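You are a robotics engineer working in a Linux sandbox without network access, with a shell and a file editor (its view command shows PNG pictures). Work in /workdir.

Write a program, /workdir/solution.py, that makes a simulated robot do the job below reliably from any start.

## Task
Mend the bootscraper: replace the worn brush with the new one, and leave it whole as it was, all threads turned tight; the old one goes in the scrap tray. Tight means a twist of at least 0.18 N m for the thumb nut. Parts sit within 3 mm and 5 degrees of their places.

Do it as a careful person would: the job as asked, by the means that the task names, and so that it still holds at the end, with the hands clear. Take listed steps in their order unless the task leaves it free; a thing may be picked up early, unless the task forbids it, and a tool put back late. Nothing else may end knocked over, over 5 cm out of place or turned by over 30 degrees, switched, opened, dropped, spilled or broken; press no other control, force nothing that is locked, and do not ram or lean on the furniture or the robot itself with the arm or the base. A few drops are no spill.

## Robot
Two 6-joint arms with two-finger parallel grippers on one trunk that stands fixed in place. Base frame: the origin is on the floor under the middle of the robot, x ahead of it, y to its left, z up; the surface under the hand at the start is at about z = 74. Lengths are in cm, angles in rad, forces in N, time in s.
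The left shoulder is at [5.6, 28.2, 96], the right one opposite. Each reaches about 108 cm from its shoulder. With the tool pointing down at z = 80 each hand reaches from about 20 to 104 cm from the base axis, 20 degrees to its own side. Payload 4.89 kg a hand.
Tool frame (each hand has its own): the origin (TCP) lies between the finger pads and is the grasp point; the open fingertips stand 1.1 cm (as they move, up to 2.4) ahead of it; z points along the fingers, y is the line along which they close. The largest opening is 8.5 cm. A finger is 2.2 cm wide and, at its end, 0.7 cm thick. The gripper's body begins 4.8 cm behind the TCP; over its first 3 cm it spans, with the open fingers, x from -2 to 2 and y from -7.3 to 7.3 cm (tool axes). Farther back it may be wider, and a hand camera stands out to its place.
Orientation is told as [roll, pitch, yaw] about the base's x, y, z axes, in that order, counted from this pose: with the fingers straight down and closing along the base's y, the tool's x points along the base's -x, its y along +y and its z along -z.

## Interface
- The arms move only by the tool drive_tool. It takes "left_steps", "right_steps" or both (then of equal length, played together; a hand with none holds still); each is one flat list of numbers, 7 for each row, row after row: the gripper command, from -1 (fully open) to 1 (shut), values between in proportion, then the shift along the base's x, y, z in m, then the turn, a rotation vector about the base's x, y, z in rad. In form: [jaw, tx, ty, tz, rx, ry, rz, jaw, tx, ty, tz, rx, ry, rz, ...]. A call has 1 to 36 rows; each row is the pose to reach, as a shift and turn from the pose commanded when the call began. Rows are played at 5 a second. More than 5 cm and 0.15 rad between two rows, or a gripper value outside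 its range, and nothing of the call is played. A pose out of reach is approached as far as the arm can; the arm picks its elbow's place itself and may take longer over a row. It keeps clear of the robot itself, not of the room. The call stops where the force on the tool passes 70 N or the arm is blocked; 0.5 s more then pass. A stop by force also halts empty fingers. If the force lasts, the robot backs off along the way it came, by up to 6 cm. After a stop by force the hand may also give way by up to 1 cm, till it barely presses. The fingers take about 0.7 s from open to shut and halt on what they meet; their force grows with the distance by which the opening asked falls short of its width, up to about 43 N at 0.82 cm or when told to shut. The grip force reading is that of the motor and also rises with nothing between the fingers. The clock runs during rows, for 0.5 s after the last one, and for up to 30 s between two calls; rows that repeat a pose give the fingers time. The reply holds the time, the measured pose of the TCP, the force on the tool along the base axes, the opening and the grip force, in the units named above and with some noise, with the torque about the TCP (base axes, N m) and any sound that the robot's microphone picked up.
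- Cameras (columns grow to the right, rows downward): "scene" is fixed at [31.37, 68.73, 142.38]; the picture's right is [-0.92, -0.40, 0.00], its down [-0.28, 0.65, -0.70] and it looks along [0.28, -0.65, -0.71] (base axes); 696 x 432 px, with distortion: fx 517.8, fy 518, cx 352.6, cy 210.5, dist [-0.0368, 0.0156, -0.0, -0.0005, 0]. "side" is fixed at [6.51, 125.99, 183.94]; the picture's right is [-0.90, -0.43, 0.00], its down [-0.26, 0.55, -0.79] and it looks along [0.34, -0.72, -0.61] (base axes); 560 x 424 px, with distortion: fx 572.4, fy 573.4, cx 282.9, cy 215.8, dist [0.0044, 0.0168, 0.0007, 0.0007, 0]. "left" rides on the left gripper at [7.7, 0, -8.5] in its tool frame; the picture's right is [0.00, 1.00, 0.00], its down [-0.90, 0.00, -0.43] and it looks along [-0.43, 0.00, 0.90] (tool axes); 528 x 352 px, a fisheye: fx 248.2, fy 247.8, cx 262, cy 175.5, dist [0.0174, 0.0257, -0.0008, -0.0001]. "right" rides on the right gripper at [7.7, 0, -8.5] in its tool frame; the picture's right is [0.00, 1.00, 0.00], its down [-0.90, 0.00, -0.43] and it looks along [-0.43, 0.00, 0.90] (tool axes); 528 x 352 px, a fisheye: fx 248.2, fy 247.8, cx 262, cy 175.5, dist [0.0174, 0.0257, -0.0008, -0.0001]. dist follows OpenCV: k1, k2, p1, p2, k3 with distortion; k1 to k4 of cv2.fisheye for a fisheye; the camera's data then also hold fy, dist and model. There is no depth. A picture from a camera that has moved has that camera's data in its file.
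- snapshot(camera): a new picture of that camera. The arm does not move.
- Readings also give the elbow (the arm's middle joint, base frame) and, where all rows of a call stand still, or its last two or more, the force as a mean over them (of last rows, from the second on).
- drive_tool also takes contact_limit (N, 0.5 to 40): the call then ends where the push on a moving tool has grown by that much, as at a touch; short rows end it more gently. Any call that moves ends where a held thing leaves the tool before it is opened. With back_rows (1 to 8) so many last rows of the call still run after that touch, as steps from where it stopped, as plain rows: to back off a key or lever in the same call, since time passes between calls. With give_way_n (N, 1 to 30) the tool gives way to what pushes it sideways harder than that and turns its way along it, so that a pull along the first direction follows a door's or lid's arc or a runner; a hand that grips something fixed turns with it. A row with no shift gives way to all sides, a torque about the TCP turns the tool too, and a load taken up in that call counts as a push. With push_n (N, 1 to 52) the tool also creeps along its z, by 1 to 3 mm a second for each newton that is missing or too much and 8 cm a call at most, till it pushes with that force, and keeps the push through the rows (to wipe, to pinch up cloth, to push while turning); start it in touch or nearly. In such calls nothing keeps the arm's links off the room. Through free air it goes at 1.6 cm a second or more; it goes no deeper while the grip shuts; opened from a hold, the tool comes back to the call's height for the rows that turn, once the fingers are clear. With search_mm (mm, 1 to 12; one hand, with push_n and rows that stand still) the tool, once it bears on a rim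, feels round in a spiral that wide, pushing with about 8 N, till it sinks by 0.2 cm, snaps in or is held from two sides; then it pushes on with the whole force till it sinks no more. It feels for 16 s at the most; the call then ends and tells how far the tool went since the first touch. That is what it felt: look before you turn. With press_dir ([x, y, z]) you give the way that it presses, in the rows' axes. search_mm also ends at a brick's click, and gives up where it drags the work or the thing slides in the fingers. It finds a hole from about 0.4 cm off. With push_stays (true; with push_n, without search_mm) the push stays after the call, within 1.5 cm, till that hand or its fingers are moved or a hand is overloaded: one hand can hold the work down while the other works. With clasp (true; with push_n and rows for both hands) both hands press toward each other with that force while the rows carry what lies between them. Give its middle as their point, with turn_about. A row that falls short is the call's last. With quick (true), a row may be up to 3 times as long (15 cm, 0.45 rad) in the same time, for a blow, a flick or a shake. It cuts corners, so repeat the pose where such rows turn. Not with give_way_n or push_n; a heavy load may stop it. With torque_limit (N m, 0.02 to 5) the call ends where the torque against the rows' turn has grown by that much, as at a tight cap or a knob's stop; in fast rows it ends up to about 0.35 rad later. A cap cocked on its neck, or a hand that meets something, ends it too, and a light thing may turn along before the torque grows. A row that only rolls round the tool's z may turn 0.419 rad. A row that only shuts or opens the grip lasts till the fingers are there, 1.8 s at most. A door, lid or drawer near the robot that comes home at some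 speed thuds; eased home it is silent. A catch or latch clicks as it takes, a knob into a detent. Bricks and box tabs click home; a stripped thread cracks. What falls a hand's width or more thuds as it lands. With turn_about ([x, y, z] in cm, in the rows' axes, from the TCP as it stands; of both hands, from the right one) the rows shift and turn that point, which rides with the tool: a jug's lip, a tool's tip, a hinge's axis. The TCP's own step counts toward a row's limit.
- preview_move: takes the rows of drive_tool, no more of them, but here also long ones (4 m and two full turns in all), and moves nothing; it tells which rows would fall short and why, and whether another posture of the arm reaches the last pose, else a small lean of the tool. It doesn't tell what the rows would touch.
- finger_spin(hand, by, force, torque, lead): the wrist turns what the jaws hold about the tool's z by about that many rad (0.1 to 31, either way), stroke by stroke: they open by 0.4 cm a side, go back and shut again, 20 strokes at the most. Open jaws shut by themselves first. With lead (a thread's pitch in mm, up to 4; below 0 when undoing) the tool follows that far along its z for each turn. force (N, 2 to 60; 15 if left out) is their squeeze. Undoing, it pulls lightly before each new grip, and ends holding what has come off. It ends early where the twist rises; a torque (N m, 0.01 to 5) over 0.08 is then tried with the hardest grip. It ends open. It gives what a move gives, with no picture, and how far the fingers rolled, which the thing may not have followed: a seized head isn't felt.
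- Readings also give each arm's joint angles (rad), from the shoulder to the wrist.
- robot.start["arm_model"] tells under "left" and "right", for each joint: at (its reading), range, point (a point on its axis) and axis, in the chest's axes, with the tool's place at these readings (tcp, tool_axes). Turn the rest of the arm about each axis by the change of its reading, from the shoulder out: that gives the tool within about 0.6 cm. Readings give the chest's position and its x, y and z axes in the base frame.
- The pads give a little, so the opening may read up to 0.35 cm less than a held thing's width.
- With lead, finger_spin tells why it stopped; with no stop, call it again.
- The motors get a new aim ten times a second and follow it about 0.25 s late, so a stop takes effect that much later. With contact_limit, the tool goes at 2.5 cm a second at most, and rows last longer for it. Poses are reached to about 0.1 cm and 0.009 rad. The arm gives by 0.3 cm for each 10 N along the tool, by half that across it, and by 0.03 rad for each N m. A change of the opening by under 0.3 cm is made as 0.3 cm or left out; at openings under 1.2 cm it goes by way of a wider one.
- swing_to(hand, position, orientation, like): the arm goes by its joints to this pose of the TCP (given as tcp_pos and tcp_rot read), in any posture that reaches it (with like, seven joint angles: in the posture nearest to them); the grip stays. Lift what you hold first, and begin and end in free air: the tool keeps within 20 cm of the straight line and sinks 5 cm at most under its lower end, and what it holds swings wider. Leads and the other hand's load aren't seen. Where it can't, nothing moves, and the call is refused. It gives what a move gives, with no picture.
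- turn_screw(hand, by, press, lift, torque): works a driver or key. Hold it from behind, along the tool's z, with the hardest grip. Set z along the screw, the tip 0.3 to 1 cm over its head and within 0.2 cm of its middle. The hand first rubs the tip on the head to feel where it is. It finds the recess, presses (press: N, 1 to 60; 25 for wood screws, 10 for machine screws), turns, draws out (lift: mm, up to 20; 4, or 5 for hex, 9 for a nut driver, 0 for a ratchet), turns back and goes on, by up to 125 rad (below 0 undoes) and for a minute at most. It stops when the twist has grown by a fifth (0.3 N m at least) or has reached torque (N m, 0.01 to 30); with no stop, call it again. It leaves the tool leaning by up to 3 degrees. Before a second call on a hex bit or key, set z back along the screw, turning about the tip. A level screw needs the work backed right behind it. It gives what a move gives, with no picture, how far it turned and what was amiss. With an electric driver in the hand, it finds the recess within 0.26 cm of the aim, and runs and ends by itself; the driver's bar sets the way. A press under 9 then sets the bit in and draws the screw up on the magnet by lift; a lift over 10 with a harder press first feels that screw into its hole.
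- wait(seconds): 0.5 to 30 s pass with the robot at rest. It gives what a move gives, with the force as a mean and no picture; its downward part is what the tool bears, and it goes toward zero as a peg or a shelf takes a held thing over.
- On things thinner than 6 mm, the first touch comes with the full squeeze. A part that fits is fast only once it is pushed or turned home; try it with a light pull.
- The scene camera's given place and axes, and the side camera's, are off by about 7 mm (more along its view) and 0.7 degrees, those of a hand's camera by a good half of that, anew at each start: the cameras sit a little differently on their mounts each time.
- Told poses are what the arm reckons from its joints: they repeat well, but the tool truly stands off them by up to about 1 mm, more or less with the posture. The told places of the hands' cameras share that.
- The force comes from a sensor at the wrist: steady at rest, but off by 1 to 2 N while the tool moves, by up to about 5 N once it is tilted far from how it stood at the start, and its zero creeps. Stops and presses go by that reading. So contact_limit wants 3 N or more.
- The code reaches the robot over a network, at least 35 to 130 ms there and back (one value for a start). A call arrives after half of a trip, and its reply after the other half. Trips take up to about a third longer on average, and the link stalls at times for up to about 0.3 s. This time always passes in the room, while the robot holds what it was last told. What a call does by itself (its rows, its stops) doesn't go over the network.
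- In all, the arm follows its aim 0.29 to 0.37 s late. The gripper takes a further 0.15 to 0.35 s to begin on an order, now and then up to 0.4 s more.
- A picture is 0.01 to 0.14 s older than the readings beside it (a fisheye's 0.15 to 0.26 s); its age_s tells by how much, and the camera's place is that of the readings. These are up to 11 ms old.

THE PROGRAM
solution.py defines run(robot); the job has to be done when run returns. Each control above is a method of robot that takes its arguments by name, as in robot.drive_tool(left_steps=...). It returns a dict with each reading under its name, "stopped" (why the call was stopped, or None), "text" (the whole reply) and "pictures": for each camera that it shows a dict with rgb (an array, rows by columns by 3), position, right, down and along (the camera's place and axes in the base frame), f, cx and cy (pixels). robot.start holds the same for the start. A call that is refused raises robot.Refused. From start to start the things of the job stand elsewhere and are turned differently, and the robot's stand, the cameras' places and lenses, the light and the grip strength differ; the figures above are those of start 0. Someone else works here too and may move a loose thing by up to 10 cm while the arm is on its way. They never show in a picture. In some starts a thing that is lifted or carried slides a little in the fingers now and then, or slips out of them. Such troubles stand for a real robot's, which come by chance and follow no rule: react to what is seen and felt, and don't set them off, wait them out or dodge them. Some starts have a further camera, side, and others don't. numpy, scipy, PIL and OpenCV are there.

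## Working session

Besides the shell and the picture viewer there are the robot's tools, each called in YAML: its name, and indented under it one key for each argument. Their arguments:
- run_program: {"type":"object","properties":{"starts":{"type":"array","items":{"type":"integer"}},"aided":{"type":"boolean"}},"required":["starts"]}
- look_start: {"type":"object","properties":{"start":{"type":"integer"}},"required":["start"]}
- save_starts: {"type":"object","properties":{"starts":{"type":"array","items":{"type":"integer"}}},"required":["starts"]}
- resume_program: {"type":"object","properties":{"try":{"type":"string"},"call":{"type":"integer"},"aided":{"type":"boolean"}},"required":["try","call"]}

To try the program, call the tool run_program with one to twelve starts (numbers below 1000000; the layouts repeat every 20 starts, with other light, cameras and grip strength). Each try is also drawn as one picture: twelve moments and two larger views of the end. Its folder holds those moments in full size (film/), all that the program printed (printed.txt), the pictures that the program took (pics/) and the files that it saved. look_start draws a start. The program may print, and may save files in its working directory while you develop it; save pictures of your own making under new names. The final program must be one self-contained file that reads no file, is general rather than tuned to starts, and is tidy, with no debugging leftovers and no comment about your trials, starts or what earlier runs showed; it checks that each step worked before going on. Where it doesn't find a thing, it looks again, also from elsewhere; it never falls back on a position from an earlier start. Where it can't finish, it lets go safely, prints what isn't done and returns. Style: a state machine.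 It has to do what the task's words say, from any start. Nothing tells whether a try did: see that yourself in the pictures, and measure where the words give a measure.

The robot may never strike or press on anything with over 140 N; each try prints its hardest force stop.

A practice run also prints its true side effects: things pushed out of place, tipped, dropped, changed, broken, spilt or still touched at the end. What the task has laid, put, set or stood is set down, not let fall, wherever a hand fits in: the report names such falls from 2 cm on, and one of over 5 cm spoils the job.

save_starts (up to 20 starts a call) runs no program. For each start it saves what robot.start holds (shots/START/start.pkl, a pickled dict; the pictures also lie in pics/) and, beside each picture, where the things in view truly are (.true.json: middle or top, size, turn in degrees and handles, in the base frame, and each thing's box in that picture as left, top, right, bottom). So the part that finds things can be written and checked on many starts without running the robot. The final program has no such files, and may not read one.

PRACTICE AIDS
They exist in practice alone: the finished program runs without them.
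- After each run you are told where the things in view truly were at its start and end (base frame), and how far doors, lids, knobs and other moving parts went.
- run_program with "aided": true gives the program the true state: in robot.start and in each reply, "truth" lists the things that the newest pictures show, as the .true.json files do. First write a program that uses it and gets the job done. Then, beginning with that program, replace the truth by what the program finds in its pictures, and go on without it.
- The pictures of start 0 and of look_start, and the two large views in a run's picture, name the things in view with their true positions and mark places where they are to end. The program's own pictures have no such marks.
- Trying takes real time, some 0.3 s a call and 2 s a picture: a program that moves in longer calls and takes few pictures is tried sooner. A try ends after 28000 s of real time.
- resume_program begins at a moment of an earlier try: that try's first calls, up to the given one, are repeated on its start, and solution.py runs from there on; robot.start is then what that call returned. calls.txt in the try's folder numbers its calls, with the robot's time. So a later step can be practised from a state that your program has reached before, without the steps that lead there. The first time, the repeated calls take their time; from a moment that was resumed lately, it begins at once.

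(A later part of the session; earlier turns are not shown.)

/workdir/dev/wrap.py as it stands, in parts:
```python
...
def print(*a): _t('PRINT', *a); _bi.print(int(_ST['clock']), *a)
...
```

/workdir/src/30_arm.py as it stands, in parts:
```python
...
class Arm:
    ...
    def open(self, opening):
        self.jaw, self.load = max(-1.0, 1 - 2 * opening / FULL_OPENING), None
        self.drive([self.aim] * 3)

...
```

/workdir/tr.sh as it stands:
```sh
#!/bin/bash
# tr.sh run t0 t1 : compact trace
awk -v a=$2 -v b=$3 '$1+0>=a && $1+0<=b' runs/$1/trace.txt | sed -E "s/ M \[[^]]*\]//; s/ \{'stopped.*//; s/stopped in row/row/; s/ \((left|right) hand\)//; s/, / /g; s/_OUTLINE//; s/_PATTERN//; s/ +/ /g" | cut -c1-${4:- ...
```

run_program:
  starts: [146,147,148,149,150,151,152,153,154,155,156,157]
  aided: true

```text
start 146: the program ran to its end; ended at 724 s after 250 calls; force stops 1, the hardest at 112 N; side effects: none; picture: runs/034_start146/film.png
truly, at the start (base frame, cm): scraper frame middle [58.4, -6.8, 79.8], turned -81.0 degrees; new brush middle [57.1, -26.9, 76.6], turned -2.0 degrees; thumb nut middle [60.3, -18.2, 79.0], turned -81.0 degrees; worn brush middle [58.4, -6.8, 78.6], turned -81.0 degrees; scrap tray top [58.6, 24.1, 75.0], turned -2.0 degrees; scrap tray middle [58.6, 24.1, 75.9], turned -2.0 degrees; scraper kit board middle [57.8, -1.9, 74.3], turned -92.0 degrees; scraper leaflet middle [89.2, 7.0, 87.3], turned -100.0 degrees
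truly, at the end (base frame, cm): scraper frame middle [58.2, -6.5, 79.8], turned -80.0 degrees; new brush middle [58.2, -6.5, 78.6], turned 100.0 degrees; thumb nut middle [60.1, -17.8, 79.0], turned -52.0 degrees; worn brush middle [58.5, 24.0, 77.0], turned -2.0 degrees; scrap tray top [58.6, 24.1, 75.0], turned -2.0 degrees; scrap tray middle [58.6, 24.1, 75.9], turned -2.0 degrees; scraper kit board middle [57.9, -1.9, 74.3], turned -92.0 degrees; scraper leaflet middle [89.2, 7.0, 87.3], turned -100.0 degrees
724 Done. The nut bears a twist of 0.25 N m without turning.

start 147: the program ran to its end; ended at 731 s after 251 calls; force stops 0; side effects: none; picture: runs/034_start147/film.png
truly, at the start (base frame, cm): scraper frame middle [58.1, -6.2, 79.8], turned -92.0 degrees; new brush middle [54.1, -31.3, 76.6], turned -172.0 degrees; thumb nut middle [57.7, -17.7, 79.0], turned -92.0 degrees; worn brush middle [58.1, -6.2, 78.6], turned -92.0 degrees; scrap tray top [61.1, 25.9, 75.0], turned 0.0 degrees; scrap tray middle [61.1, 25.9, 75.9], turned 0.0 degrees; scraper kit board middle [60.9, -0.1, 74.3], turned -90.0 degrees
truly, at the end (base frame, cm): scraper frame middle [58.1, -6.2, 79.8], turned -93.0 degrees; new brush middle [58.1, -6.2, 78.6], turned -92.0 degrees; thumb nut middle [57.6, -17.7, 79.0], turned -33.0 degrees; worn brush middle [61.1, 25.8, 77.0], turned -1.0 degrees; scrap tray top [61.1, 25.9, 75.0], turned 0.0 degrees; scrap tray middle [61.1, 25.9, 75.9], turned 0.0 degrees; scraper kit board middle [60.9, -0.1, 74.3], turned -90.0 degrees
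731 Done. The nut bears a twist of 0.25 N m without turning.

start 148: the program ran to its end; ended at 788 s after 257 calls; force stops 0; side effects: none; picture: runs/034_start148/film.png
truly, at the start (base frame, cm): scraper frame middle [50.8, -14.9, 79.8], turned -90.0 degrees; new brush middle [48.9, -39.7, 76.6], turned 29.0 degrees; thumb nut middle [50.8, -26.4, 79.0], turned -90.0 degrees; worn brush middle [50.8, -14.9, 78.6], turned -90.0 degrees; scrap tray top [53.5, 13.1, 75.0], turned 2.0 degrees; scrap tray middle [53.5, 13.1, 75.9], turned 2.0 degrees; scraper leaflet middle [85.9, -10.1, 87.3], turned -88.0 degrees; scraper kit board middle [54.6, -12.9, 74.3], turned -88.0 degrees
truly, at the end (base frame, cm): scraper frame middle [50.8, -15.0, 79.8], turned -90.0 degrees; new brush middle [50.8, -15.0, 78.6], turned 90.0 degrees; thumb nut middle [50.8, -26.5, 79.0], turned 84.0 degrees; worn brush middle [53.4, 13.0, 77.0], turned 2.0 degrees; scrap tray top [53.5, 13.1, 75.0], turned 2.0 degrees; scrap tray middle [53.5, 13.1, 75.9], turned 2.0 degrees; scraper leaflet middle [85.9, -10.1, 87.3], turned -88.0 degrees; scraper kit board middle [54.6, -12.9, 74.3], turned -88.0 degrees
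788 Done. The nut bears a twist of 0.25 N m without turning.

start 149: the program ran to its end; ended at 717 s after 237 calls; force stops 0; side effects: none; picture: runs/034_start149/film.png
truly, at the start (base frame, cm): scraper frame middle [73.2, -3.1, 79.8], turned -92.0 degrees; new brush middle [72.4, -36.6, 76.6], turned 38.0 degrees; thumb nut middle [72.8, -14.6, 79.0], turned -92.0 degrees; worn brush middle [73.2, -3.1, 78.6], turned -92.0 degrees; scrap tray top [70.7, 19.0, 75.0], turned -3.0 degrees; scrap tray middle [70.7, 19.0, 75.9], turned -3.0 degrees; scraper kit board middle [69.5, -7.0, 74.3], turned -93.0 degrees
truly, at the end (base frame, cm): scraper frame middle [73.2, -3.1, 79.8], turned -92.0 degrees; new brush middle [73.2, -3.1, 78.6], turned 88.0 degrees; thumb nut middle [72.8, -14.6, 79.0], turned -107.0 degrees; worn brush middle [70.7, 18.9, 77.0], turned -2.0 degrees; scrap tray top [70.7, 19.0, 75.0], turned -3.0 degrees; scrap tray middle [70.7, 19.0, 75.9], turned -3.0 degrees; scraper kit board middle [69.5, -7.0, 74.3], turned -93.0 degrees
717 Done. The nut bears a twist of 0.25 N m without turning.

start 150: the program ran to its end; ended at 783 s after 266 calls; force stops 0; side effects: none; picture: runs/034_start150/film.png
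truly, at the start (base frame, cm): scraper frame middle [63.8, -7.1, 79.8], turned -85.0 degrees; new brush middle [65.4, -36.5, 76.6], turned -174.0 degrees; thumb nut middle [64.9, -18.5, 79.0], turned -85.0 degrees; worn brush middle [63.8, -7.1, 78.6], turned -85.0 degrees; scrap tray top [66.7, 23.8, 75.0], turned 2.0 degrees; scrap tray middle [66.7, 23.8, 75.9], turned 2.0 degrees; scraper kit board middle [67.7, -2.1, 74.3], turned -88.0 degrees
truly, at the end (base frame, cm): scraper frame middle [63.8, -7.1, 79.8], turned -85.0 degrees; new brush middle [63.9, -7.1, 78.6], turned -85.0 degrees; thumb nut middle [64.9, -18.6, 79.0], turned -27.0 degrees; worn brush middle [66.7, 23.9, 77.0], turned 3.0 degrees; scrap tray top [66.7, 23.8, 75.0], turned 2.0 degrees; scrap tray middle [66.7, 23.8, 75.9], turned 2.0 degrees; scraper kit board middle [67.8, -2.1, 74.3], turned -88.0 degrees
782 Done. The nut bears a twist of 0.25 N m without turning.

start 151: the program ran to its end; ended at 854 s after 248 calls; force stops 0; side effects: none; picture: runs/034_start151/film.png
truly, at the start (base frame, cm): scraper frame middle [66.0, -9.5, 79.8], turned -85.0 degrees; new brush middle [67.1, -38.3, 76.6], turned -145.0 degrees; thumb nut middle [67.0, -21.0, 79.0], turned -85.0 degrees; worn brush middle [66.0, -9.5, 78.6], turned -85.0 degrees; scrap tray top [68.9, 21.8, 75.0], turned 0.0 degrees; scrap tray middle [68.9, 21.8, 75.9], turned 0.0 degrees; scraper kit board middle [69.0, -4.2, 74.3], turned -90.0 degrees
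truly, at the end (base frame, cm): scraper frame middle [66.0, -9.5, 79.8], turned -85.0 degrees; new brush middle [66.0, -9.6, 78.6], turned -85.0 degrees; thumb nut middle [66.9, -21.0, 79.0], turned -55.0 degrees; worn brush middle [68.8, 21.8, 77.0], turned 0.0 degrees; scrap tray top [68.9, 21.8, 75.0], turned 0.0 degrees; scrap tray middle [68.9, 21.8, 75.9], turned 0.0 degrees; scraper kit board middle [69.0, -4.2, 74.3], turned -90.0 degrees
853 Done. The nut bears a twist of 0.25 N m without turning.

start 152: the program ran to its end; ended at 737 s after 248 calls; force stops 0; side effects: none; picture: runs/034_start152/film.png
truly, at the start (base frame, cm): scraper frame middle [58.3, -4.4, 79.8], turned -91.0 degrees; new brush middle [58.7, -35.4, 76.6], turned -153.0 degrees; thumb nut middle [58.1, -15.9, 79.0], turned -91.0 degrees; worn brush middle [58.3, -4.4, 78.6], turned -91.0 degrees; scrap tray top [62.7, 17.9, 75.0], turned 1.0 degrees; scrap tray middle [62.7, 17.9, 75.9], turned 1.0 degrees; scraper kit board middle [63.2, -8.1, 74.3], turned -89.0 degrees; scraper leaflet middle [96.2, -9.9, 87.3], turned -75.0 degrees
truly, at the end (base frame, cm): scraper frame middle [58.3, -4.4, 79.8], turned -91.0 degrees; new brush middle [58.4, -4.4, 78.6], turned -91.0 degrees; thumb nut middle [58.1, -15.9, 79.0], turned -31.0 degrees; worn brush middle [62.6, 17.9, 77.0], turned 1.0 degrees; scrap tray top [62.7, 17.9, 75.0], turned 1.0 degrees; scrap tray middle [62.7, 17.9, 75.9], turned 1.0 degrees; scraper kit board middle [63.2, -8.1, 74.3], turned -89.0 degrees; scraper leaflet middle [96.2, -9.9, 87.3], turned -75.0 degrees
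737 Done. The nut bears a twist of 0.25 N m without turning.

start 153: the program ran to its end; ended at 716 s after 237 calls; force stops 0; side effects: none; picture: runs/034_start153/film.png
truly, at the start (base frame, cm): scraper frame middle [53.9, -6.6, 79.8], turned -74.0 degrees; new brush middle [53.0, -35.3, 76.6], turned 20.0 degrees; thumb nut middle [57.1, -17.6, 79.0], turned -74.0 degrees; worn brush middle [53.9, -6.6, 78.6], turned -74.0 degrees; scrap tray top [52.3, 21.9, 75.0], turned 4.0 degrees; scrap tray middle [52.3, 21.9, 75.9], turned 4.0 degrees; scraper kit board middle [54.0, -4.0, 74.3], turned -86.0 degrees; scraper leaflet middle [84.9, 3.8, 87.3], turned -87.0 degrees
truly, at the end (base frame, cm): scraper frame middle [53.9, -6.6, 79.8], turned -74.0 degrees; new brush middle [54.0, -6.6, 78.6], turned 106.0 degrees; thumb nut middle [57.1, -17.6, 79.0], turned -88.0 degrees; worn brush middle [52.3, 21.9, 77.0], turned 4.0 degrees; scrap tray top [52.3, 21.9, 75.0], turned 4.0 degrees; scrap tray middle [52.3, 21.9, 75.9], turned 4.0 degrees; scraper kit board middle [54.0, -4.0, 74.3], turned -86.0 degrees; scraper leaflet middle [84.9, 3.8, 87.3], turned -87.0 degrees
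716 Done. The nut bears a twist of 0.25 N m without turning.

start 154: the program ran to its end; ended at 758 s after 242 calls; force stops 0; side effects: none; picture: runs/034_start154/film.png
truly, at the start (base frame, cm): scraper frame middle [52.8, -3.8, 79.8], turned -85.0 degrees; new brush middle [43.3, -35.8, 76.6], turned -86.0 degrees; thumb nut middle [53.7, -15.2, 79.0], turned -85.0 degrees; worn brush middle [52.8, -3.8, 78.6], turned -85.0 degrees; scrap tray top [53.1, 20.0, 75.0], turned -2.0 degrees; scrap tray middle [53.1, 20.0, 75.9], turned -2.0 degrees; scraper leaflet middle [82.7, -19.2, 87.3], turned -89.0 degrees; scraper kit board middle [52.1, -6.0, 74.3], turned -92.0 degrees
truly, at the end (base frame, cm): scraper frame middle [52.8, -3.8, 79.8], turned -85.0 degrees; new brush middle [52.8, -3.8, 78.6], turned -85.0 degrees; thumb nut middle [53.7, -15.2, 79.0], turned -31.0 degrees; worn brush middle [53.0, 19.9, 77.0], turned -2.0 degrees; scrap tray top [53.1, 20.0, 75.0], turned -2.0 degrees; scrap tray middle [53.1, 20.0, 75.9], turned -2.0 degrees; scraper leaflet middle [82.7, -19.2, 87.3], turned -89.0 degrees; scraper kit board middle [52.1, -6.0, 74.3], turned -92.0 degrees
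757 Done. The nut bears a twist of 0.25 N m without turning.

start 155: the program ran to its end; ended at 756 s after 264 calls; force stops 0; side effects: none; picture: runs/034_start155/film.png
truly, at the start (base frame, cm): scraper frame middle [60.7, -3.0, 79.8], turned -86.0 degrees; new brush middle [55.3, -28.5, 76.6], turned 20.0 degrees; thumb nut middle [61.6, -14.5, 79.0], turned -86.0 degrees; worn brush middle [60.7, -3.0, 78.6], turned -86.0 degrees; scrap tray top [59.6, 28.3, 75.0], turned -2.0 degrees; scrap tray middle [59.6, 28.3, 75.9], turned -2.0 degrees; scraper kit board middle [58.7, 2.3, 74.3], turned -92.0 degrees; scraper leaflet middle [87.3, -6.1, 87.3], turned -90.0 degrees
truly, at the end (base frame, cm): scraper frame middle [60.7, -3.0, 79.8], turned -86.0 degrees; new brush middle [60.8, -3.0, 78.6], turned 94.0 degrees; thumb nut middle [61.6, -14.5, 79.0], turned -34.0 degrees; worn brush middle [59.6, 28.2, 77.0], turned -2.0 degrees; scrap tray top [59.7, 28.3, 75.0], turned -2.0 degrees; scrap tray middle [59.7, 28.3, 75.9], turned -2.0 degrees; scraper kit board middle [58.7, 2.3, 74.3], turned -92.0 degrees; scraper leaflet middle [87.3, -6.1, 87.3], turned -90.0 degrees
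755 Done. The nut bears a twist of 0.25 N m without turning.

start 156: the program ran to its end; ended at 754 s after 254 calls; force stops 0; side effects: none; picture: runs/034_start156/film.png
truly, at the start (base frame, cm): scraper frame middle [59.6, -6.3, 79.8], turned -86.0 degrees; new brush middle [50.9, -37.4, 76.6], turned 98.0 degrees; thumb nut middle [60.4, -17.8, 79.0], turned -86.0 degrees; worn brush middle [59.6, -6.3, 78.6], turned -86.0 degrees; scrap tray top [59.3, 20.1, 75.0], turned -1.0 degrees; scrap tray middle [59.3, 20.1, 75.9], turned -1.0 degrees; scraper kit board middle [58.9, -5.9, 74.3], turned -91.0 degrees
truly, at the end (base frame, cm): scraper frame middle [59.7, -6.3, 79.8], turned -86.0 degrees; new brush middle [59.7, -6.3, 78.6], turned 94.0 degrees; thumb nut middle [60.5, -17.8, 79.0], turned -110.0 degrees; worn brush middle [59.3, 19.9, 77.0], turned -1.0 degrees; scrap tray top [59.3, 20.1, 75.0], turned -1.0 degrees; scrap tray middle [59.3, 20.1, 75.9], turned -1.0 degrees; scraper kit board middle [58.9, -5.9, 74.3], turned -91.0 degrees
754 Done. The nut bears a twist of 0.25 N m without turning.

start 157: the program ran to its end; ended at 753 s after 258 calls; force stops 0; side effects: none; picture: runs/034_start157/film.png
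truly, at the start (base frame, cm): scraper frame middle [74.7, 5.1, 79.8], turned -40.0 degrees; new brush middle [91.9, -18.6, 76.6], turned 59.0 degrees; thumb nut middle [83.5, -2.3, 79.0], turned -40.0 degrees; worn brush middle [74.7, 5.1, 78.6], turned -40.0 degrees; scrap tray top [59.3, 22.2, 75.0], turned 48.0 degrees; scrap tray middle [59.3, 22.2, 75.9], turned 48.0 degrees; scraper kit board middle [78.6, 4.6, 74.3], turned -42.0 degrees
truly, at the end (base frame, cm): scraper frame middle [74.7, 5.1, 79.8], turned -40.0 degrees; new brush middle [74.6, 5.0, 78.6], turned 140.0 degrees; thumb nut middle [83.5, -2.3, 79.0], turned -27.0 degrees; worn brush middle [59.4, 22.0, 77.0], turned 48.0 degrees; scrap tray top [59.3, 22.2, 75.0], turned 48.0 degrees; scrap tray middle [59.3, 22.2, 75.9], turned 48.0 degrees; scraper kit board middle [78.6, 4.7, 74.3], turned -42.0 degrees
753 Done. The nut bears a twist of 0.25 N m without turning.
```

```bash
cd /workdir && grep -n -i "force\|blocked" runs/034_start146/trace.txt | grep -v TOUCH | cut -c1-700; echo; grep -n -i "stop" runs/034_start146/calls.txt | cut -c1-300 | head -20; echo; ./tr.sh 034_start146 60 340 220 | grep -E ">>|> |finge|TRUTH|NUT|co[0-9]|PRINT" | head -50
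```

```text
69:  82.4  #53 finge r 0 by-25.0 le-1.25 fo25 to1.0 [60.26, -17.94, 80.73] [0.003, -0.007, 1.908] F [2.6, 4.0, 0.2] M [0.03, 0.1, 0.04] w 2.69 42.4 the force on the tool passed its limit at 112 N (the readings are from after the stop) {'stops so far': '1, the hardest at 112 N', 'fingers rolled': -0.122, 'strokes': 1}


 66.9 search NUT 0.99 [60.27 -18.27 79.80 | 0.0 0.0 0.00]
 66.9 >> look_at_nut_to_remove
 66.9 > find right nut
 69.2 search NUT 0.99 [60.27 -17.72 78.20 | 0.0 0.0 99.31]
 69.2 best NUT 1.00 n1 [60.30 -18.17 79.80 | 0.0 0.0 102.47] moved [0.20 0.02 -0.00 | 0.0 0.0 3.16]
 69.2 >> unscrew_nut
 69.2 > straddle_nut
 74.1 #49 drive r 7 co6 [60.3 -18.14 83.79] [0.0 -0.002 1.738] F [0.7 -0.4 -0.1] w 4.24 0.0 
 75.1 search NUT 0.95 [60.30 -18.77 79.80 | 0.0 0.0 102.47]
 75.1 best NUT 0.98 n1 [60.27 -18.07 79.71 | 0.0 -0.2 102.47] moved [0.11 0.01 -0.09 | 0.0 -0.2 0.00]
 78.4 #52 drive r 12 co5 [60.25 -18.04 80.82] [0.001 -0.002 1.738] F [-0.1 -0.9 0.5] w 4.24 0.0 
 82.4 #53 finge r 0 by-25.0 le-1.25 fo25 to1.0 [60.26 -17.94 80.73] [0.003 -0.007 1.908] F [2.6 4.0 0.2] w 2.69 42.4 the force on the tool passed its limit at 112 N (the readings are from after the stop) {'stops so far':
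 147.7 #54 finge r 0 by-25.0 le-1.25 fo25 to1.0 [60.21 -17.82 80.96] [0.005 0.005 2.766] F [0.3 -0.3 0.0] w 3.92 0.0 {'stops so far': '1 the hardest at 112 N' 'fingers rolled': -13.439 'strokes': 5}
 213.5 #55 finge r 0 by-25.0 le-1.25 fo25 to1.0 [60.16 -17.81 81.22] [-0.007 -0.002 2.76] F [0.1 -0.4 0.1] w 4.0 0.0 {'stops so far': '1 the hardest at 112 N' 'fingers rolled': -12.566 'strokes': 5}
 214.8 >> look_at_nut_to_remove
 214.8 > find right nut
 220.2 TRUTH scraper frame [58.2 -6.5 79.8] -80.0 0
 220.2 TRUTH thumb nut [60.2 -17.9 79.6] 141.0 0
 220.2 TRUTH worn brush [58.3 -6.5 78.6] -80.0 0
 220.2 search NUT 0.99 [60.07 -17.07 78.20 | 0.0 0.0 99.31]
 220.2 best NUT 1.00 n1 [60.18 -17.57 79.80 | 0.0 0.0 99.31] moved [0.18 -0.01 0.00 | 0.0 0.0 -0.00]
 220.2 >> unscrew_nut
 220.2 > straddle_nut
 225.1 #62 drive r 7 co6 [60.18 -17.54 83.81] [-0.001 0.0 1.733] F [0.3 -0.3 0.2] w 4.24 0.0 {'stops so far': '1 the hardest at 112 N'}
 226.1 search NUT 0.95 [60.18 -18.17 79.80 | 0.0 0.0 99.31]
 226.1 best NUT 0.97 n1 [60.17 -17.77 80.30 | 0.2 -0.3 99.31] moved [-0.20 0.04 0.50 | 0.2 -0.3 -0.00]
 228.9 #65 drive r 10 co5 [60.14 -17.76 81.34] [-0.001 0.0 1.733] F [0.0 -0.1 0.2] w 4.24 0.2 {'stops so far': '1 the hardest at 112 N'}
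 228.9 > yields_to_pull right
 232.8 #67 drive r 11 co4 [60.16 -17.75 81.36] [-0.001 0.0 1.733] F [-0.5 -0.2 0.2] w 2.64 42.0 row 5: TOUCH {'stops so far': '1 the hardest at 112 N' 'stopped in row 5 (right hand)': "the force on the tool changed by as
 282.9 #69 finge r 0 by-25.0 le-1.25 fo25 to1.0 [60.1 -17.78 82.07] [-0.004 -0.002 2.782] F [-0.2 -0.7 -1.4] w 2.59 41.8 it has come off its thread and is still held {'stops so far': '1 the hardest at 112 N' 'fingers rol
 282.9 >> lay_nut_aside
 284.2 > carry_nut [54.28 -19.91 78.20 | -0.0 -0.0 99.31]
 285.6 #71 drive r 3 co12 [60.1 -17.78 82.87] [-0.004 -0.004 2.782] F [0.4 -0.3 -0.8] w 2.59 42.1 {'stops so far': '1 the hardest at 112 N'}
 286.6 TRUTH thumb nut [60.2 -17.9 81.0] 23.0 0
 286.6 search NUT 0.72 [60.60 -18.47 81.87 | 0.0 0.0 159.40]
 286.6 best NUT 1.00 n1 [60.11 -17.78 81.79 | -0.1 0.0 159.40] moved [-0.02 0.00 -0.08 | 0.1 0.3 -0.00]
 290.3 #74 drive r 11 co6 [54.25 -19.93 82.99] [0.002 0.003 1.735] F [0.2 0.2 -0.9] w 2.59 42.1 {'stops so far': '1 the hardest at 112 N'}
 291.4 TRUTH thumb nut [54.2 -20.1 81.2] -37.0 0
 291.4 search NUT 0.72 [53.85 -20.65 81.91 | 0.0 0.0 99.41]
 291.4 best NUT 0.91 n9 [54.25 -20.01 81.97 | 0.2 0.2 99.41] moved [-0.06 0.01 0.06 | 0.1 -0.0 0.00]
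 292.8 > set_down right nut [54.28 -19.91 78.20 | -0.0 -0.0 99.31]
 294.8 #78 drive r 6 co5 [54.33 -19.83 81.27] [0.002 0.003 1.735] F [0.7 -0.7 -0.7] w 2.59 41.6 {'stops so far': '1 the hardest at 112 N'}
 298.1 #79 drive r 13 co4 [54.3 -19.84 79.74] [0.002 0.003 1.735] F [0.0 0.1 -0.2] w 2.59 41.5 {'stops so far': '1 the hardest at 112 N'}
 300.2 #80 drive r 13 co4 [54.3 -19.84 79.24] [0.002 0.003 1.735] F [0.9 0.0 0.3] w 2.59 42.1 row 8: TOUCH {'stops so far': '1 the hardest at 112 N' 'stopped in row 8 (right hand)': "the force on the tool changed by as m
 301.9 >> look_at_nut_to_remove
 301.9 > find right nut
 306.2 TRUTH thumb nut [54.3 -20.0 77.4] -37.0 0
 306.2 search NUT 0.99 [54.28 -20.11 78.20 | 0.0 0.0 99.31]
 306.2 best NUT 1.00 n1 [54.34 -19.96 78.20 | 0.0 0.0 88.83] moved [0.14 -0.08 -0.00 | 0.0 0.0 -10.48]
 306.2 >> look_at_worn_brush
```

View /workdir/runs/034_start146/film.png

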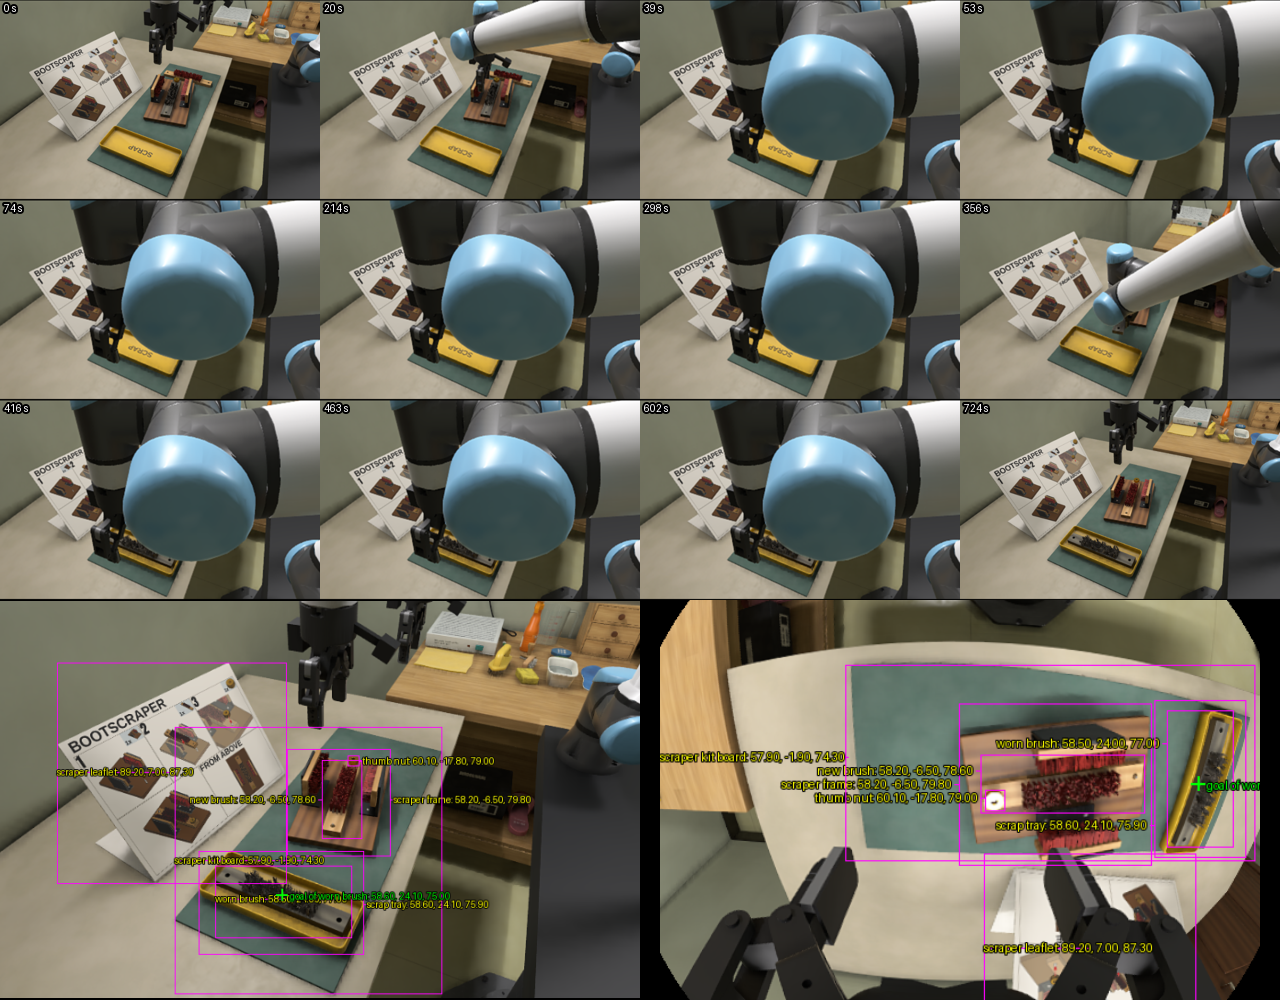

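```bash
cd /workdir && grep -l "passed its limit" runs/*/trace.txt | while read f; do echo "$f: $(grep 'passed its limit' $f | cut -c1-260 | head -3)"; done; echo; echo "runs with a first undo spin: $(grep -l 'finge.*by-25' runs/*/trace.txt | wc -l)"; sed -n 50,58p runs/034_start146/calls.txt | cut -c1-300; for d in runs/034_start* runs/033_start*; do grep -m1 'finge' $d/trace.txt | sed -E 's/finge r 0 by-25.0 le-1.25 fo25 to1.0//' | cut -c1-170; done
```

```text
runs/034_start146/trace.txt:   82.4  #53 finge r 0 by-25.0 le-1.25 fo25 to1.0 [60.26, -17.94, 80.73] [0.003, -0.007, 1.908] F [2.6, 4.0, 0.2] M [0.03, 0.1, 0.04] w 2.69 42.4 the force on the tool passed its limit at 112 N (the readings are from after the stop) {'stops so far': '1, the har

runs with a first undo spin: 117
50 75.1 s wait
51 75.2 s snapshot
52 78.4 s drive_tool
53 82.4 s finger_spin
54 147.7 s finger_spin
55 213.5 s finger_spin
56 214.8 s drive_tool
57 216.4 s drive_tool
58 219.1 s drive_tool
  82.4  #53  [60.26, -17.94, 80.73] [0.003, -0.007, 1.908] F [2.6, 4.0, 0.2] M [0.03, 0.1, 0.04] w 2.69 42.4 the force on the tool passed its limit at 112 N (the readings
 143.5  #53  [57.65, -17.67, 81.05] [0.005, 0.003, 2.92] F [0.4, 0.2, -0.2] M [-0.04, 0.07, 0.0] w 4.03 0.0  {'fingers rolled': -13.963, 'strokes': 5}
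 149.3  #53  [50.69, -26.41, 81.06] [0.012, -0.003, 2.604] F [-0.4, 0.4, -0.2] M [-0.07, -0.07, -0.03] w 4.08 0.0  {'fingers rolled': -13.614, 'strokes': 5}
 147.9  #53  [72.86, -14.59, 81.22] [-0.004, -0.002, 2.761] F [0.4, 0.2, 0.2] M [-0.04, 0.04, 0.03] w 4.08 0.1  {'fingers rolled': -13.788, 'strokes': 5}
 148.2  #59  [64.91, -18.52, 81.11] [-0.001, -0.007, 2.883] F [0.3, 0.3, -0.4] M [-0.07, 0.03, 0.0] w 4.0 0.1  {'fingers rolled': -13.788, 'strokes': 5}
 146.9  #53  [66.97, -21.0, 81.03] [0.009, 0.0, 2.698] F [0.6, -0.3, 0.5] M [0.06, 0.06, -0.01] w 4.09 0.1  {'fingers rolled': -13.614, 'strokes': 5}
 145.9  #53  [58.11, -15.97, 81.2] [-0.005, 0.016, 2.944] F [0.0, -0.1, 0.2] M [0.01, -0.02, 0.0] w 3.97 0.0  {'fingers rolled': -13.963, 'strokes': 5}
 144.7  #53  [57.08, -17.61, 81.26] [-0.009, -0.007, 2.901] F [0.3, -0.2, 0.0] M [0.02, 0.05, 0.0] w 4.0 0.1  {'fingers rolled': -13.614, 'strokes': 5}
 148.8  #53  [53.68, -15.24, 81.25] [-0.007, -0.002, 2.867] F [0.2, 0.1, -0.7] M [-0.04, 0.01, -0.01] w 4.0 0.1  {'fingers rolled': -13.788, 'strokes': 5}
 151.6  #59  [61.55, -14.53, 81.15] [-0.011, 0.0, 2.857] F [-0.6, -0.2, -0.1] M [0.06, -0.09, 0.0] w 4.05 0.1  {'fingers rolled': -13.788, 'strokes': 5}
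 140.3  #53  [60.39, -17.7, 81.12] [0.009, 0.005, 2.855] F [0.3, -0.4, 0.5] M [0.06, 0.03, 0.0] w 4.0 0.1  {'fingers rolled': -13.788, 'strokes': 5}
 148.3  #56  [83.49, -2.36, 81.12] [-0.01, -0.002, 2.962] F [0.1, -0.1, -0.1] M [0.02, 0.01, 0.0] w 3.95 0.0  {'fingers rolled': -13.09, 'strokes': 5}
 142.0  #53  [53.72, -15.25, 81.19] [-0.007, -0.007, 2.871] F [0.0, -0.6, -0.5] M [0.08, -0.01, -0.01] w 4.0 0.0  {'fingers rolled': -13.788, 'strokes': 5}
 146.9  #53  [61.65, -14.51, 81.18] [0.009, -0.007, 2.861] F [0.1, -1.0, -1.3] M [0.13, 0.0, 0.0] w 3.95 0.0  {'fingers rolled': -13.788, 'strokes': 5}
 148.3  #53  [60.42, -17.75, 81.15] [0.007, 0.007, 2.855] F [0.1, 0.0, 0.3] M [0.0, 0.01, -0.01] w 4.0 0.1  {'fingers rolled': -13.788, 'strokes': 5}
 145.9  #53  [83.5, -2.34, 81.16] [0.005, 0.009, 2.974] F [0.4, 0.6, -0.1] M [-0.07, 0.06, 0.0] w 4.08 0.0  {'fingers rolled': -13.09, 'strokes': 5}
 144.5  #53  [59.71, -24.75, 81.17] [0.014, 0.005, 2.637] F [-0.4, 0.8, 0.2] M [-0.13, -0.07, -0.01] w 4.0 0.0  {'fingers rolled': -13.788, 'strokes': 5}
 146.4  #53  [67.34, -10.28, 81.14] [0.0, -0.003, 2.934] F [0.2, -0.1, -0.5] M [0.01, 0.02, 0.01] w 3.99 0.1  {'fingers rolled': -13.788, 'strokes': 5}
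 147.4  #56  [58.55, -6.14, 81.19] [-0.016, 0.0, 2.986] F [-0.5, -0.3, -0.5] M [0.04, -0.08, 0.01] w 4.0 0.1  {'fingers rolled': -14.137, 'strokes': 6}
 143.1  #53  [56.57, -23.35, 81.05] [0.0, 0.002, 2.717] F [0.6, -0.2, 0.0] M [0.03, 0.08, -0.01] w 4.06 0.0  {'fingers rolled': -13.963, 'strokes': 5}
 147.2  #53  [58.44, -20.53, 81.2] [0.012, -0.002, 2.742] F [0.0, 0.3, -0.3] M [-0.04, 0.0, 0.0] w 4.0 0.1  {'fingers rolled': -13.788, 'strokes': 5}
 147.6  #53  [60.15, -16.63, 81.18] [-0.011, -0.004, 2.91] F [0.0, -0.2, -0.1] M [0.03, 0.04, 0.01] w 4.0 0.2  {'fingers rolled': -13.788, 'strokes': 5}
 143.2  #53  [64.96, -10.97, 81.15] [0.0, 0.003, 2.955] F [-0.4, -0.1, -0.6] M [0.01, -0.05, 0.0] w 4.0 0.0  {'fingers rolled': -13.788, 'strokes': 5}
 146.2  #53  [83.65, -17.83, 81.1] [-0.004, 0.005, 2.704] F [0.8, 0.0, 0.1] M [-0.02, 0.12, 0.0] w 4.08 0.2  {'fingers rolled': -13.614, 'strokes': 5}
```

```bash
cd /workdir && ls runs/034_start146/pics | head -40 | tr '\n' ' '; ls runs/034_start146/film; cat dev/nz.py; grep -n "look " runs/034_start146/trace.txt | sed -n 12,20p; cat dev/mkresume.py; cat dev/pull.py
```

```text
000_left.json 000_left.png 000_right.json 000_right.png 000_scene.json 000_scene.png 000_side.json 000_side.png 005_left.json 005_left.png 010_left.json 010_left.png 014_left.json 014_left.png 017_left.json 017_left.png 021_left.json 021_left.png 024_left.json 024_left.png 031_right.json 031_right.png 036_right.json 036_right.png 040_right.json 040_right.png 043_right.json 043_right.png 047_right.json 047_right.png 050_right.json 050_right.png 054_right.json 054_right.png 057_right.json 057_right.png 062_right.json 062_right.png 074_right.json 074_right.png 00_0s.png
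01_20s.png
02_39s.png
03_53s.png
04_74s.png
05_214s.png
06_298s.png
07_356s.png
08_416s.png
09_463s.png
10_602s.png
11_724s.png
from lib import *
ims=[]
for a in sys.argv[1:]:
    run,ii=a.split(':'); L=load(run)
    for i in ii.split(','):
        e=L[int(i)]; v=view_of(e); t=truth(e,'thumb nut')
        if t is None: print('no nut',a,i); continue
        c=np.array(t['centre']); x,y=v.project(c); r=int(2.6*v.picture['f']/np.linalg.norm(v.place()-c))
        im=cv2.getRectSubPix(np.asarray(e['pic']['rgb'])[...,::-1].astype(np.uint8),(2*r,2*r),(float(x),float(y)))
        im=cv2.resize(im,(360,360),interpolation=cv2.INTER_CUBIC); cv2.putText(im,'%s %s'%(run,i),(4,14),0,.5,(0,255,0),1); cv2.putText(im,'%s %s %s'%(t['centre'],t['yaw'],t.get('tilt')),(4,350),0,.5,(0,255,0),1); ims.append(im)
mont(ims,'/workdir/v/a.png',4,1)
49:  63.9   look 11 right [59.23 -9.10 91.51 | 0.0 0.1 99.06]
52:  66.9   look 12 right [60.91 -22.07 99.02 | 0.2 0.0 99.12]
57:  69.2   look 13 right [60.91 -22.07 99.02 | 0.2 0.0 99.12]
65:  75.1   look 14 right [60.29 -18.14 83.79 | 0.0 -0.1 99.58]
80: 220.2   look 15 right [61.13 -21.97 98.98 | -0.1 0.0 102.67]
88: 226.1   look 16 right [60.17 -17.55 83.81 | -0.1 0.0 99.29]
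102: 286.6   look 17 right [60.10 -17.78 82.87 | -0.2 -0.1 159.40]
107: 291.4   look 18 right [54.25 -19.93 82.99 | 0.1 0.2 99.41]
122: 306.2   look 19 right [54.95 -23.84 99.00 | 0.1 -0.3 99.41]
# python3 dev/mkresume.py RUN CLOCK STATE  -> dev/resume.py (append after wrap.py)
import sys,pickle,re,numpy as np
run,clock,state=sys.argv[1],float(sys.argv[2]),sys.argv[3]
L=pickle.load(open(f'/workdir/runs/{run}/log.pkl','rb'))
am=pickle.load(open('/workdir/shots/0/start.pkl','rb'))['arm_model']
cams={}; frame=None; poses={}
for e in L:
    if e['clock']>clock: break
    cams[e['cam']]=dict(mount=e['mount'].tolist(),seat=[np.asarray(x).tolist() for x in e['seat']],mat=e['mat'].tolist()); frame=e['frame'].tolist()
    for t in e['truth'] or []:
        if 'centre' in t: poses[t['name']]=(t['centre'],t['yaw'])
    for f in e.get('fits',[]):
        if f[0]=='TRAY_OUTLINE' and f[1]>0.7: poses['scrap tray']=(f[2][:3].tolist(),float(np.degrees(f[2][5])))
        if f[0]=='NUT_OUTLINE' and f[1]>0.7: poses['thumb nut']=(f[2][:3].tolist(),0.0)
open('/workdir/dev/resume.py','w').write(f'''

_R = {dict(cams=cams,frame=frame,poses=poses,state=state,am={k:dict(point=np.asarray(v['point']).tolist()) for k,v in am.items()})!r}
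_init0 = Job.__init__
def _init1(s, robot):
    st = dict(robot.wait(seconds=0.5)); st['arm_model'] = _R['am']
    st['pictures'] = {{k: robot.snapshot(camera=k)['pictures'][k] for k in ('left', 'right')}}
    robot.start = st
    _init0(s, robot)
    for arm in (s.fitter, s.remover):
        c = _R['cams'][arm.name]; arm.camera.mount = np.array(c['mount']); arm.camera.seat, arm.camera.seat_axes = map(np.array, c['seat']); arm.camera.mat_colour = np.array(c['mat'])
        arm.home = Pose([62, 26 * arm.side, 104])
    s.scraper.pose = Pose.from_vector(_R['frame'])
    for th, n in ((s.tray, 'scrap tray'), (s.worn, 'worn brush'), (s.new, 'new brush'), (s.nut, 'thumb nut')):
        if n in _R['poses']: c, y = _R['poses'][n]; th.pose = Pose([c[0], c[1], th.z], np.radians(y))
    if s.worn.pose is None: s.worn.pose = s.frame @ SEAT
    if _R['state'] != 'look_at_worn_brush': s.to_do.pop(s.worn)
    s.survey = getattr(s, _R['state'])
    if _STOP: setattr(s, _STOP, lambda: None)
Job.__init__ = _init1
_STOP = {(sys.argv[4] if len(sys.argv)>4 else '')!r}
''')

def _pull(s):
    arm = s.fitter
    arm.open(NUT_OPENING); s.nut.pose = s.frame @ NUT_SEAT
    s.straddle_nut(); print('nut', s.nut.pose)
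    arm.grip(2 * NUT_RADIUS)
    for k in range(8):
        stop = arm.feel_way(arm.aim.raised(0.15), step=0.1, limit=12); arm.settle()
        print(arm.pose, arm.read('force'), arm.read('moment'), stop)
        if stop: break
    arm.look()
_pull.__name__ = 'look_at_nut_to_remove'; Job.look_at_nut_to_remove = _pull
```

```bash
cd /workdir && cat > solution.py <<'E'
import numpy as np
def show(r):
    print(r['clock'], *[r['right_'+k] for k in ('tcp_pos','tcp_rot','force','moment','gripper_width','finger_force')], r['stopped'])
def run(robot):
    r=robot.finger_spin(hand='right',by=-25.0,lead=-1.25,force=25,torque=1.0); show(r); print(r['text'])
    for c in ('right','scene','side'): robot.snapshot(camera=c)
E
```

```text
(no output)
```

resume_program:
  try: "034_start146"
  call: 52
  aided: true

```text
start 146: the program ran to its end; ended at 83 s after 4 calls; force stops 1, the hardest at 112 N; side effects: scraper nut is still touched; picture: runs/035_start146/film.png
truly, at the start (base frame, cm): scraper frame middle [58.4, -6.8, 79.8], turned -81.0 degrees; new brush middle [57.1, -26.9, 76.6], turned -2.0 degrees; thumb nut middle [60.3, -18.2, 79.0], turned -81.0 degrees; worn brush middle [58.4, -6.8, 78.6], turned -81.0 degrees; scrap tray top [58.6, 24.1, 75.0], turned -2.0 degrees; scrap tray middle [58.6, 24.1, 75.9], turned -2.0 degrees; scraper kit board middle [57.8, -1.9, 74.3], turned -92.0 degrees; scraper leaflet middle [89.2, 7.0, 87.3], turned -100.0 degrees
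truly, at the end (base frame, cm): scraper frame middle [58.2, -6.5, 79.8], turned -80.0 degrees; new brush middle [57.1, -26.9, 76.6], turned -2.0 degrees; thumb nut middle [60.2, -17.9, 79.1], turned 87.0 degrees; worn brush middle [58.3, -6.5, 78.6], turned -80.0 degrees; scrap tray top [58.6, 24.1, 75.0], turned -2.0 degrees; scraper kit board middle [57.8, -1.9, 74.3], turned -92.0 degrees; scrap tray middle [58.6, 24.1, 75.9], turned -2.0 degrees; scraper leaflet middle [89.2, 7.0, 87.3], turned -100.0 degrees
82.4 [60.24, -17.92, 80.72] [0.004, -0.007, 1.908] [2.6, 4.0, 0.2] [0.03, 0.1, 0.04] 2.69 42.1 the force on the tool passed its limit at 112 N (the readings are from after the stop); the commanded pose is now the measured one
clock: 82.4
left_tcp_pos: [50.03, 42.01, 106.01]
left_tcp_rot: [0.001, 0.005, 0.0]
left_force: [0.2, -0.4, 0.3]
left_moment: [0.05, -0.01, 0.01]
left_gripper_width: 8.51
left_finger_force: 0.0
left_joint angles: [-0.307, -0.15, 0.0, 1.92, 1.766, 1.574, -0.307]
left_elbow: [0.2, 39.4, 137.99]
right_tcp_pos: [60.24, -17.92, 80.72]
right_tcp_rot: [0.004, -0.007, 1.908]
right_force: [2.6, 4.0, 0.2]
right_moment: [0.03, 0.1, 0.04]
right_gripper_width: 2.69
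right_finger_force: 42.1
right_joint angles: [0.187, 0.506, 0.0, 1.868, 2.37, 1.564, -1.721]
right_elbow: [26.1, -37.5, 133.19]
chest position: [0.02, -0.02, 96.0]
chest axes: [[1.0, 0.0, -0.0002], [0.0, 1.0, 0.0], [0.0002, 0.0, 1.0]]
stops so far: 1, the hardest at 112 N
stopped: the force on the tool passed its limit at 112 N (the readings are from after the stop); the commanded pose is now the measured one
fingers rolled: -0.122
strokes: 1
```

```bash
cd /workdir && cat > solution.py <<'E'
import numpy as np
def show(r):
    print(r['clock'], *[r['right_'+k] for k in ('tcp_pos','tcp_rot','force','moment','gripper_width','finger_force')], (r['stopped'] or '')[:60])
def nut(robot):
    t=robot.snapshot(camera='right')['truth']; print([(x['centre'],x['yaw']) for x in t if x['name'] in('thumb nut','scraper frame')])
def run(robot):
    show(robot.drive_tool(right_steps=[1,0,0,0,0,0,0]*3)); nut(robot)
    for k in range(8):
        show(robot.drive_tool(right_steps=[v for i in range(1,5) for v in (1,0,0,0,0,0,0.01*i)])); nut(robot)
E
```

```text
(no output)
```

resume_program:
  try: "034_start146"
  call: 52
  aided: true

```text
start 146: the program ran to its end; ended at 93 s after 18 calls; force stops 0; side effects: scraper nut is still touched; picture: runs/036_start146/film.png
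truly, at the start (base frame, cm): scraper frame middle [58.4, -6.8, 79.8], turned -81.0 degrees; new brush middle [57.1, -26.9, 76.6], turned -2.0 degrees; thumb nut middle [60.3, -18.2, 79.0], turned -81.0 degrees; worn brush middle [58.4, -6.8, 78.6], turned -81.0 degrees; scrap tray top [58.6, 24.1, 75.0], turned -2.0 degrees; scrap tray middle [58.6, 24.1, 75.9], turned -2.0 degrees; scraper kit board middle [57.8, -1.9, 74.3], turned -92.0 degrees; scraper leaflet middle [89.2, 7.0, 87.3], turned -100.0 degrees
truly, at the end (base frame, cm): scraper frame middle [58.4, -6.8, 79.8], turned -81.0 degrees; new brush middle [57.1, -26.9, 76.6], turned -2.0 degrees; thumb nut middle [60.3, -18.2, 79.0], turned -77.0 degrees; worn brush middle [58.4, -6.8, 78.6], turned -81.0 degrees; scrap tray top [58.6, 24.1, 75.0], turned -2.0 degrees; scraper kit board middle [57.8, -1.9, 74.3], turned -92.0 degrees; scrap tray middle [58.6, 24.1, 75.9], turned -2.0 degrees; scraper leaflet middle [89.2, 7.0, 87.3], turned -100.0 degrees
80.3 [60.27, -18.04, 80.84] [0.0, -0.002, 1.737] [0.2, -0.3, 0.4] [0.02, -0.01, 0.08] 2.69 42.1 
[([58.4, -6.8, 79.8], -81.0), ([60.3, -18.2, 79.0], -81.0)]
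81.9 [60.26, -18.04, 80.81] [0.0, -0.002, 1.768] [0.8, -0.2, 0.3] [0.06, 0.11, -0.14] 2.69 41.9 
[([58.4, -6.8, 79.8], -81.0), ([60.3, -18.2, 79.0], -80.0)]
83.5 [60.26, -18.04, 80.78] [0.0, -0.002, 1.81] [0.3, 0.0, 0.6] [0.0, 0.06, -0.12] 2.69 42.4 
[([58.4, -6.8, 79.8], -81.0), ([60.3, -18.2, 79.0], -80.0)]
85.0 [60.28, -18.06, 80.76] [-0.002, -0.002, 1.847] [0.0, -0.9, 0.4] [0.1, 0.01, -0.08] 2.69 41.9 
[([58.4, -6.8, 79.8], -81.0), ([60.3, -18.2, 79.0], -80.0)]
86.6 [60.28, -18.07, 80.75] [-0.002, -0.002, 1.888] [0.3, -0.6, 1.6] [0.05, 0.2, -0.05] 2.64 42.1 
[([58.4, -6.8, 79.8], -81.0), ([60.3, -18.2, 79.0], -80.0)]
88.2 [60.27, -18.06, 80.75] [-0.002, -0.002, 1.93] [0.6, 0.2, 0.3] [-0.02, -0.02, 0.01] 2.64 41.4 
[([58.4, -6.8, 79.8], -81.0), ([60.3, -18.2, 79.0], -80.0)]
89.8 [60.27, -18.07, 80.74] [-0.002, -0.002, 1.967] [-0.1, -0.1, 1.1] [0.01, 0.09, -0.06] 2.64 41.6 
[([58.4, -6.8, 79.8], -81.0), ([60.3, -18.2, 79.0], -80.0)]
91.4 [60.27, -18.07, 80.74] [-0.002, -0.001, 2.004] [1.1, 0.4, -0.1] [-0.01, -0.04, -0.15] 2.59 41.6 
[([58.4, -6.8, 79.8], -81.0), ([60.3, -18.2, 79.0], -80.0)]
93.0 [60.27, -18.07, 80.74] [-0.002, -0.002, 2.052] [0.0, -0.2, 1.2] [-0.07, 0.29, -0.13] 2.59 42.3 
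[([58.4, -6.8, 79.8], -81.0), ([60.3, -18.2, 79.0], -77.0)]
```

```bash
cd /workdir && cat > solution.py <<'E'
import numpy as np
def show(r):
    print(r['clock'], *[r['right_'+k] for k in ('tcp_pos','tcp_rot','force','moment','gripper_width','finger_force')], (r['stopped'] or '')[:60], r.get('fingers rolled'), r.get('strokes'))
def nut(robot):
    t=robot.snapshot(camera='right')['truth']; print([(x['centre'],x['yaw']) for x in t if x['name'] in('thumb nut','scraper frame')])
def run(robot):
    robot.wait(seconds=0.7)
    show(robot.finger_spin(hand='right',by=-25.0,lead=-1.25,force=25,torque=1.0)); nut(robot)
E
```

```text
(no output)
```

resume_program:
  try: "034_start146"
  call: 52
  aided: true

```text
start 146: the program ran to its end; ended at 146 s after 3 calls; force stops 0; side effects: none; picture: runs/037_start146/film.png
truly, at the start (base frame, cm): scraper frame middle [58.4, -6.8, 79.8], turned -81.0 degrees; new brush middle [57.1, -26.9, 76.6], turned -2.0 degrees; thumb nut middle [60.3, -18.2, 79.0], turned -81.0 degrees; worn brush middle [58.4, -6.8, 78.6], turned -81.0 degrees; scrap tray top [58.6, 24.1, 75.0], turned -2.0 degrees; scrap tray middle [58.6, 24.1, 75.9], turned -2.0 degrees; scraper kit board middle [57.8, -1.9, 74.3], turned -92.0 degrees; scraper leaflet middle [89.2, 7.0, 87.3], turned -100.0 degrees
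truly, at the end (base frame, cm): scraper frame middle [58.4, -6.8, 79.8], turned -81.0 degrees; new brush middle [57.1, -26.9, 76.6], turned -2.0 degrees; thumb nut middle [60.3, -18.2, 79.3], turned -22.0 degrees; worn brush middle [58.4, -6.8, 78.6], turned -81.0 degrees; scrap tray top [58.6, 24.1, 75.0], turned -2.0 degrees; scraper kit board middle [57.8, -1.9, 74.3], turned -92.0 degrees; scrap tray middle [58.6, 24.1, 75.9], turned -2.0 degrees; scraper leaflet middle [89.2, 7.0, 87.3], turned -100.0 degrees
145.6 [60.22, -18.11, 81.06] [-0.007, -0.007, 2.775] [0.7, -0.7, 0.2] [0.09, 0.11, 0.01] 4.03 0.0  -13.614 5
[([58.4, -6.8, 79.8], -81.0), ([60.3, -18.2, 79.3], -22.0)]
```

```bash
cd /workdir && cat > dev/jolt.py <<'E'
import numpy as np, time
from scipy.spatial.transform import Rotation as R
F=open('lab.txt','w')
def P(*a): print(*a,file=F,flush=True)
def brief(r): return '%.0f %s F%s w%s %s rolled %s n%s'%(r['clock'],r['right_tcp_pos'],r['right_force'],r['right_gripper_width'],(r['stopped'] or '')[:50],r.get('fingers rolled'),r.get('strokes'))
def nut(robot):
    t={x['name']:x for x in robot.snapshot(camera='right')['truth'] if 'centre' in x}; return t.get('thumb nut'),t.get('scraper frame')
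def goto(robot,r,pos,yaw):
    d=(np.array(pos)-r['right_tcp_pos'])/100; rv=(R.from_euler('xyz',[0,0,yaw])*R.from_euler('xyz',r['right_tcp_rot']).inv()).as_rotvec()
    n=int(np.linalg.norm(rv)/0.13)+2
    return robot.drive_tool(right_steps=[float(v) for i in list(range(1,n+1))+[n] for v in (0.01,*(d*i/n),*(rv*i/n))])
def run(robot):
    rng=np.random.default_rng(1); r=robot.start; t0=time.time(); home=np.array(r['right_tcp_pos']); n0,_=nut(robot); n=n0
    for k in range(120):
        pos=home+[n['centre'][0]-n0['centre'][0],n['centre'][1]-n0['centre'][1],0]+rng.normal(0,.04,3)
        r=goto(robot,r,pos,1.74+rng.uniform(-.3,.3)); a=n['yaw']
        r=robot.finger_spin(hand='right',by=-1.0,lead=-1.25,force=25,torque=1.0); n,f=nut(robot)
        P(k,'undo',brief(r),'dyaw',(n['yaw']-a+180)%360-180,n['centre'],f['centre'])
        r=robot.drive_tool(right_steps=[0.01,0,0,0,0,0,0]*3)
        r=goto(robot,r,pos,2.2+rng.uniform(-.3,.3)); a=n['yaw']
        r=robot.finger_spin(hand='right',by=25.0,lead=1.25,force=20,torque=0.35); n,f=nut(robot)
        P(k,'tight',brief(r),'dyaw',(n['yaw']-a+180)%360-180,n['centre'],f['centre'],'yaw',n['yaw'])
        r=robot.drive_tool(right_steps=[0.01,0,0,0,0,0,0]*3)
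    print(r.get('stops so far'))
E
cp dev/jolt.py solution.py
```

```text
(no output)
```

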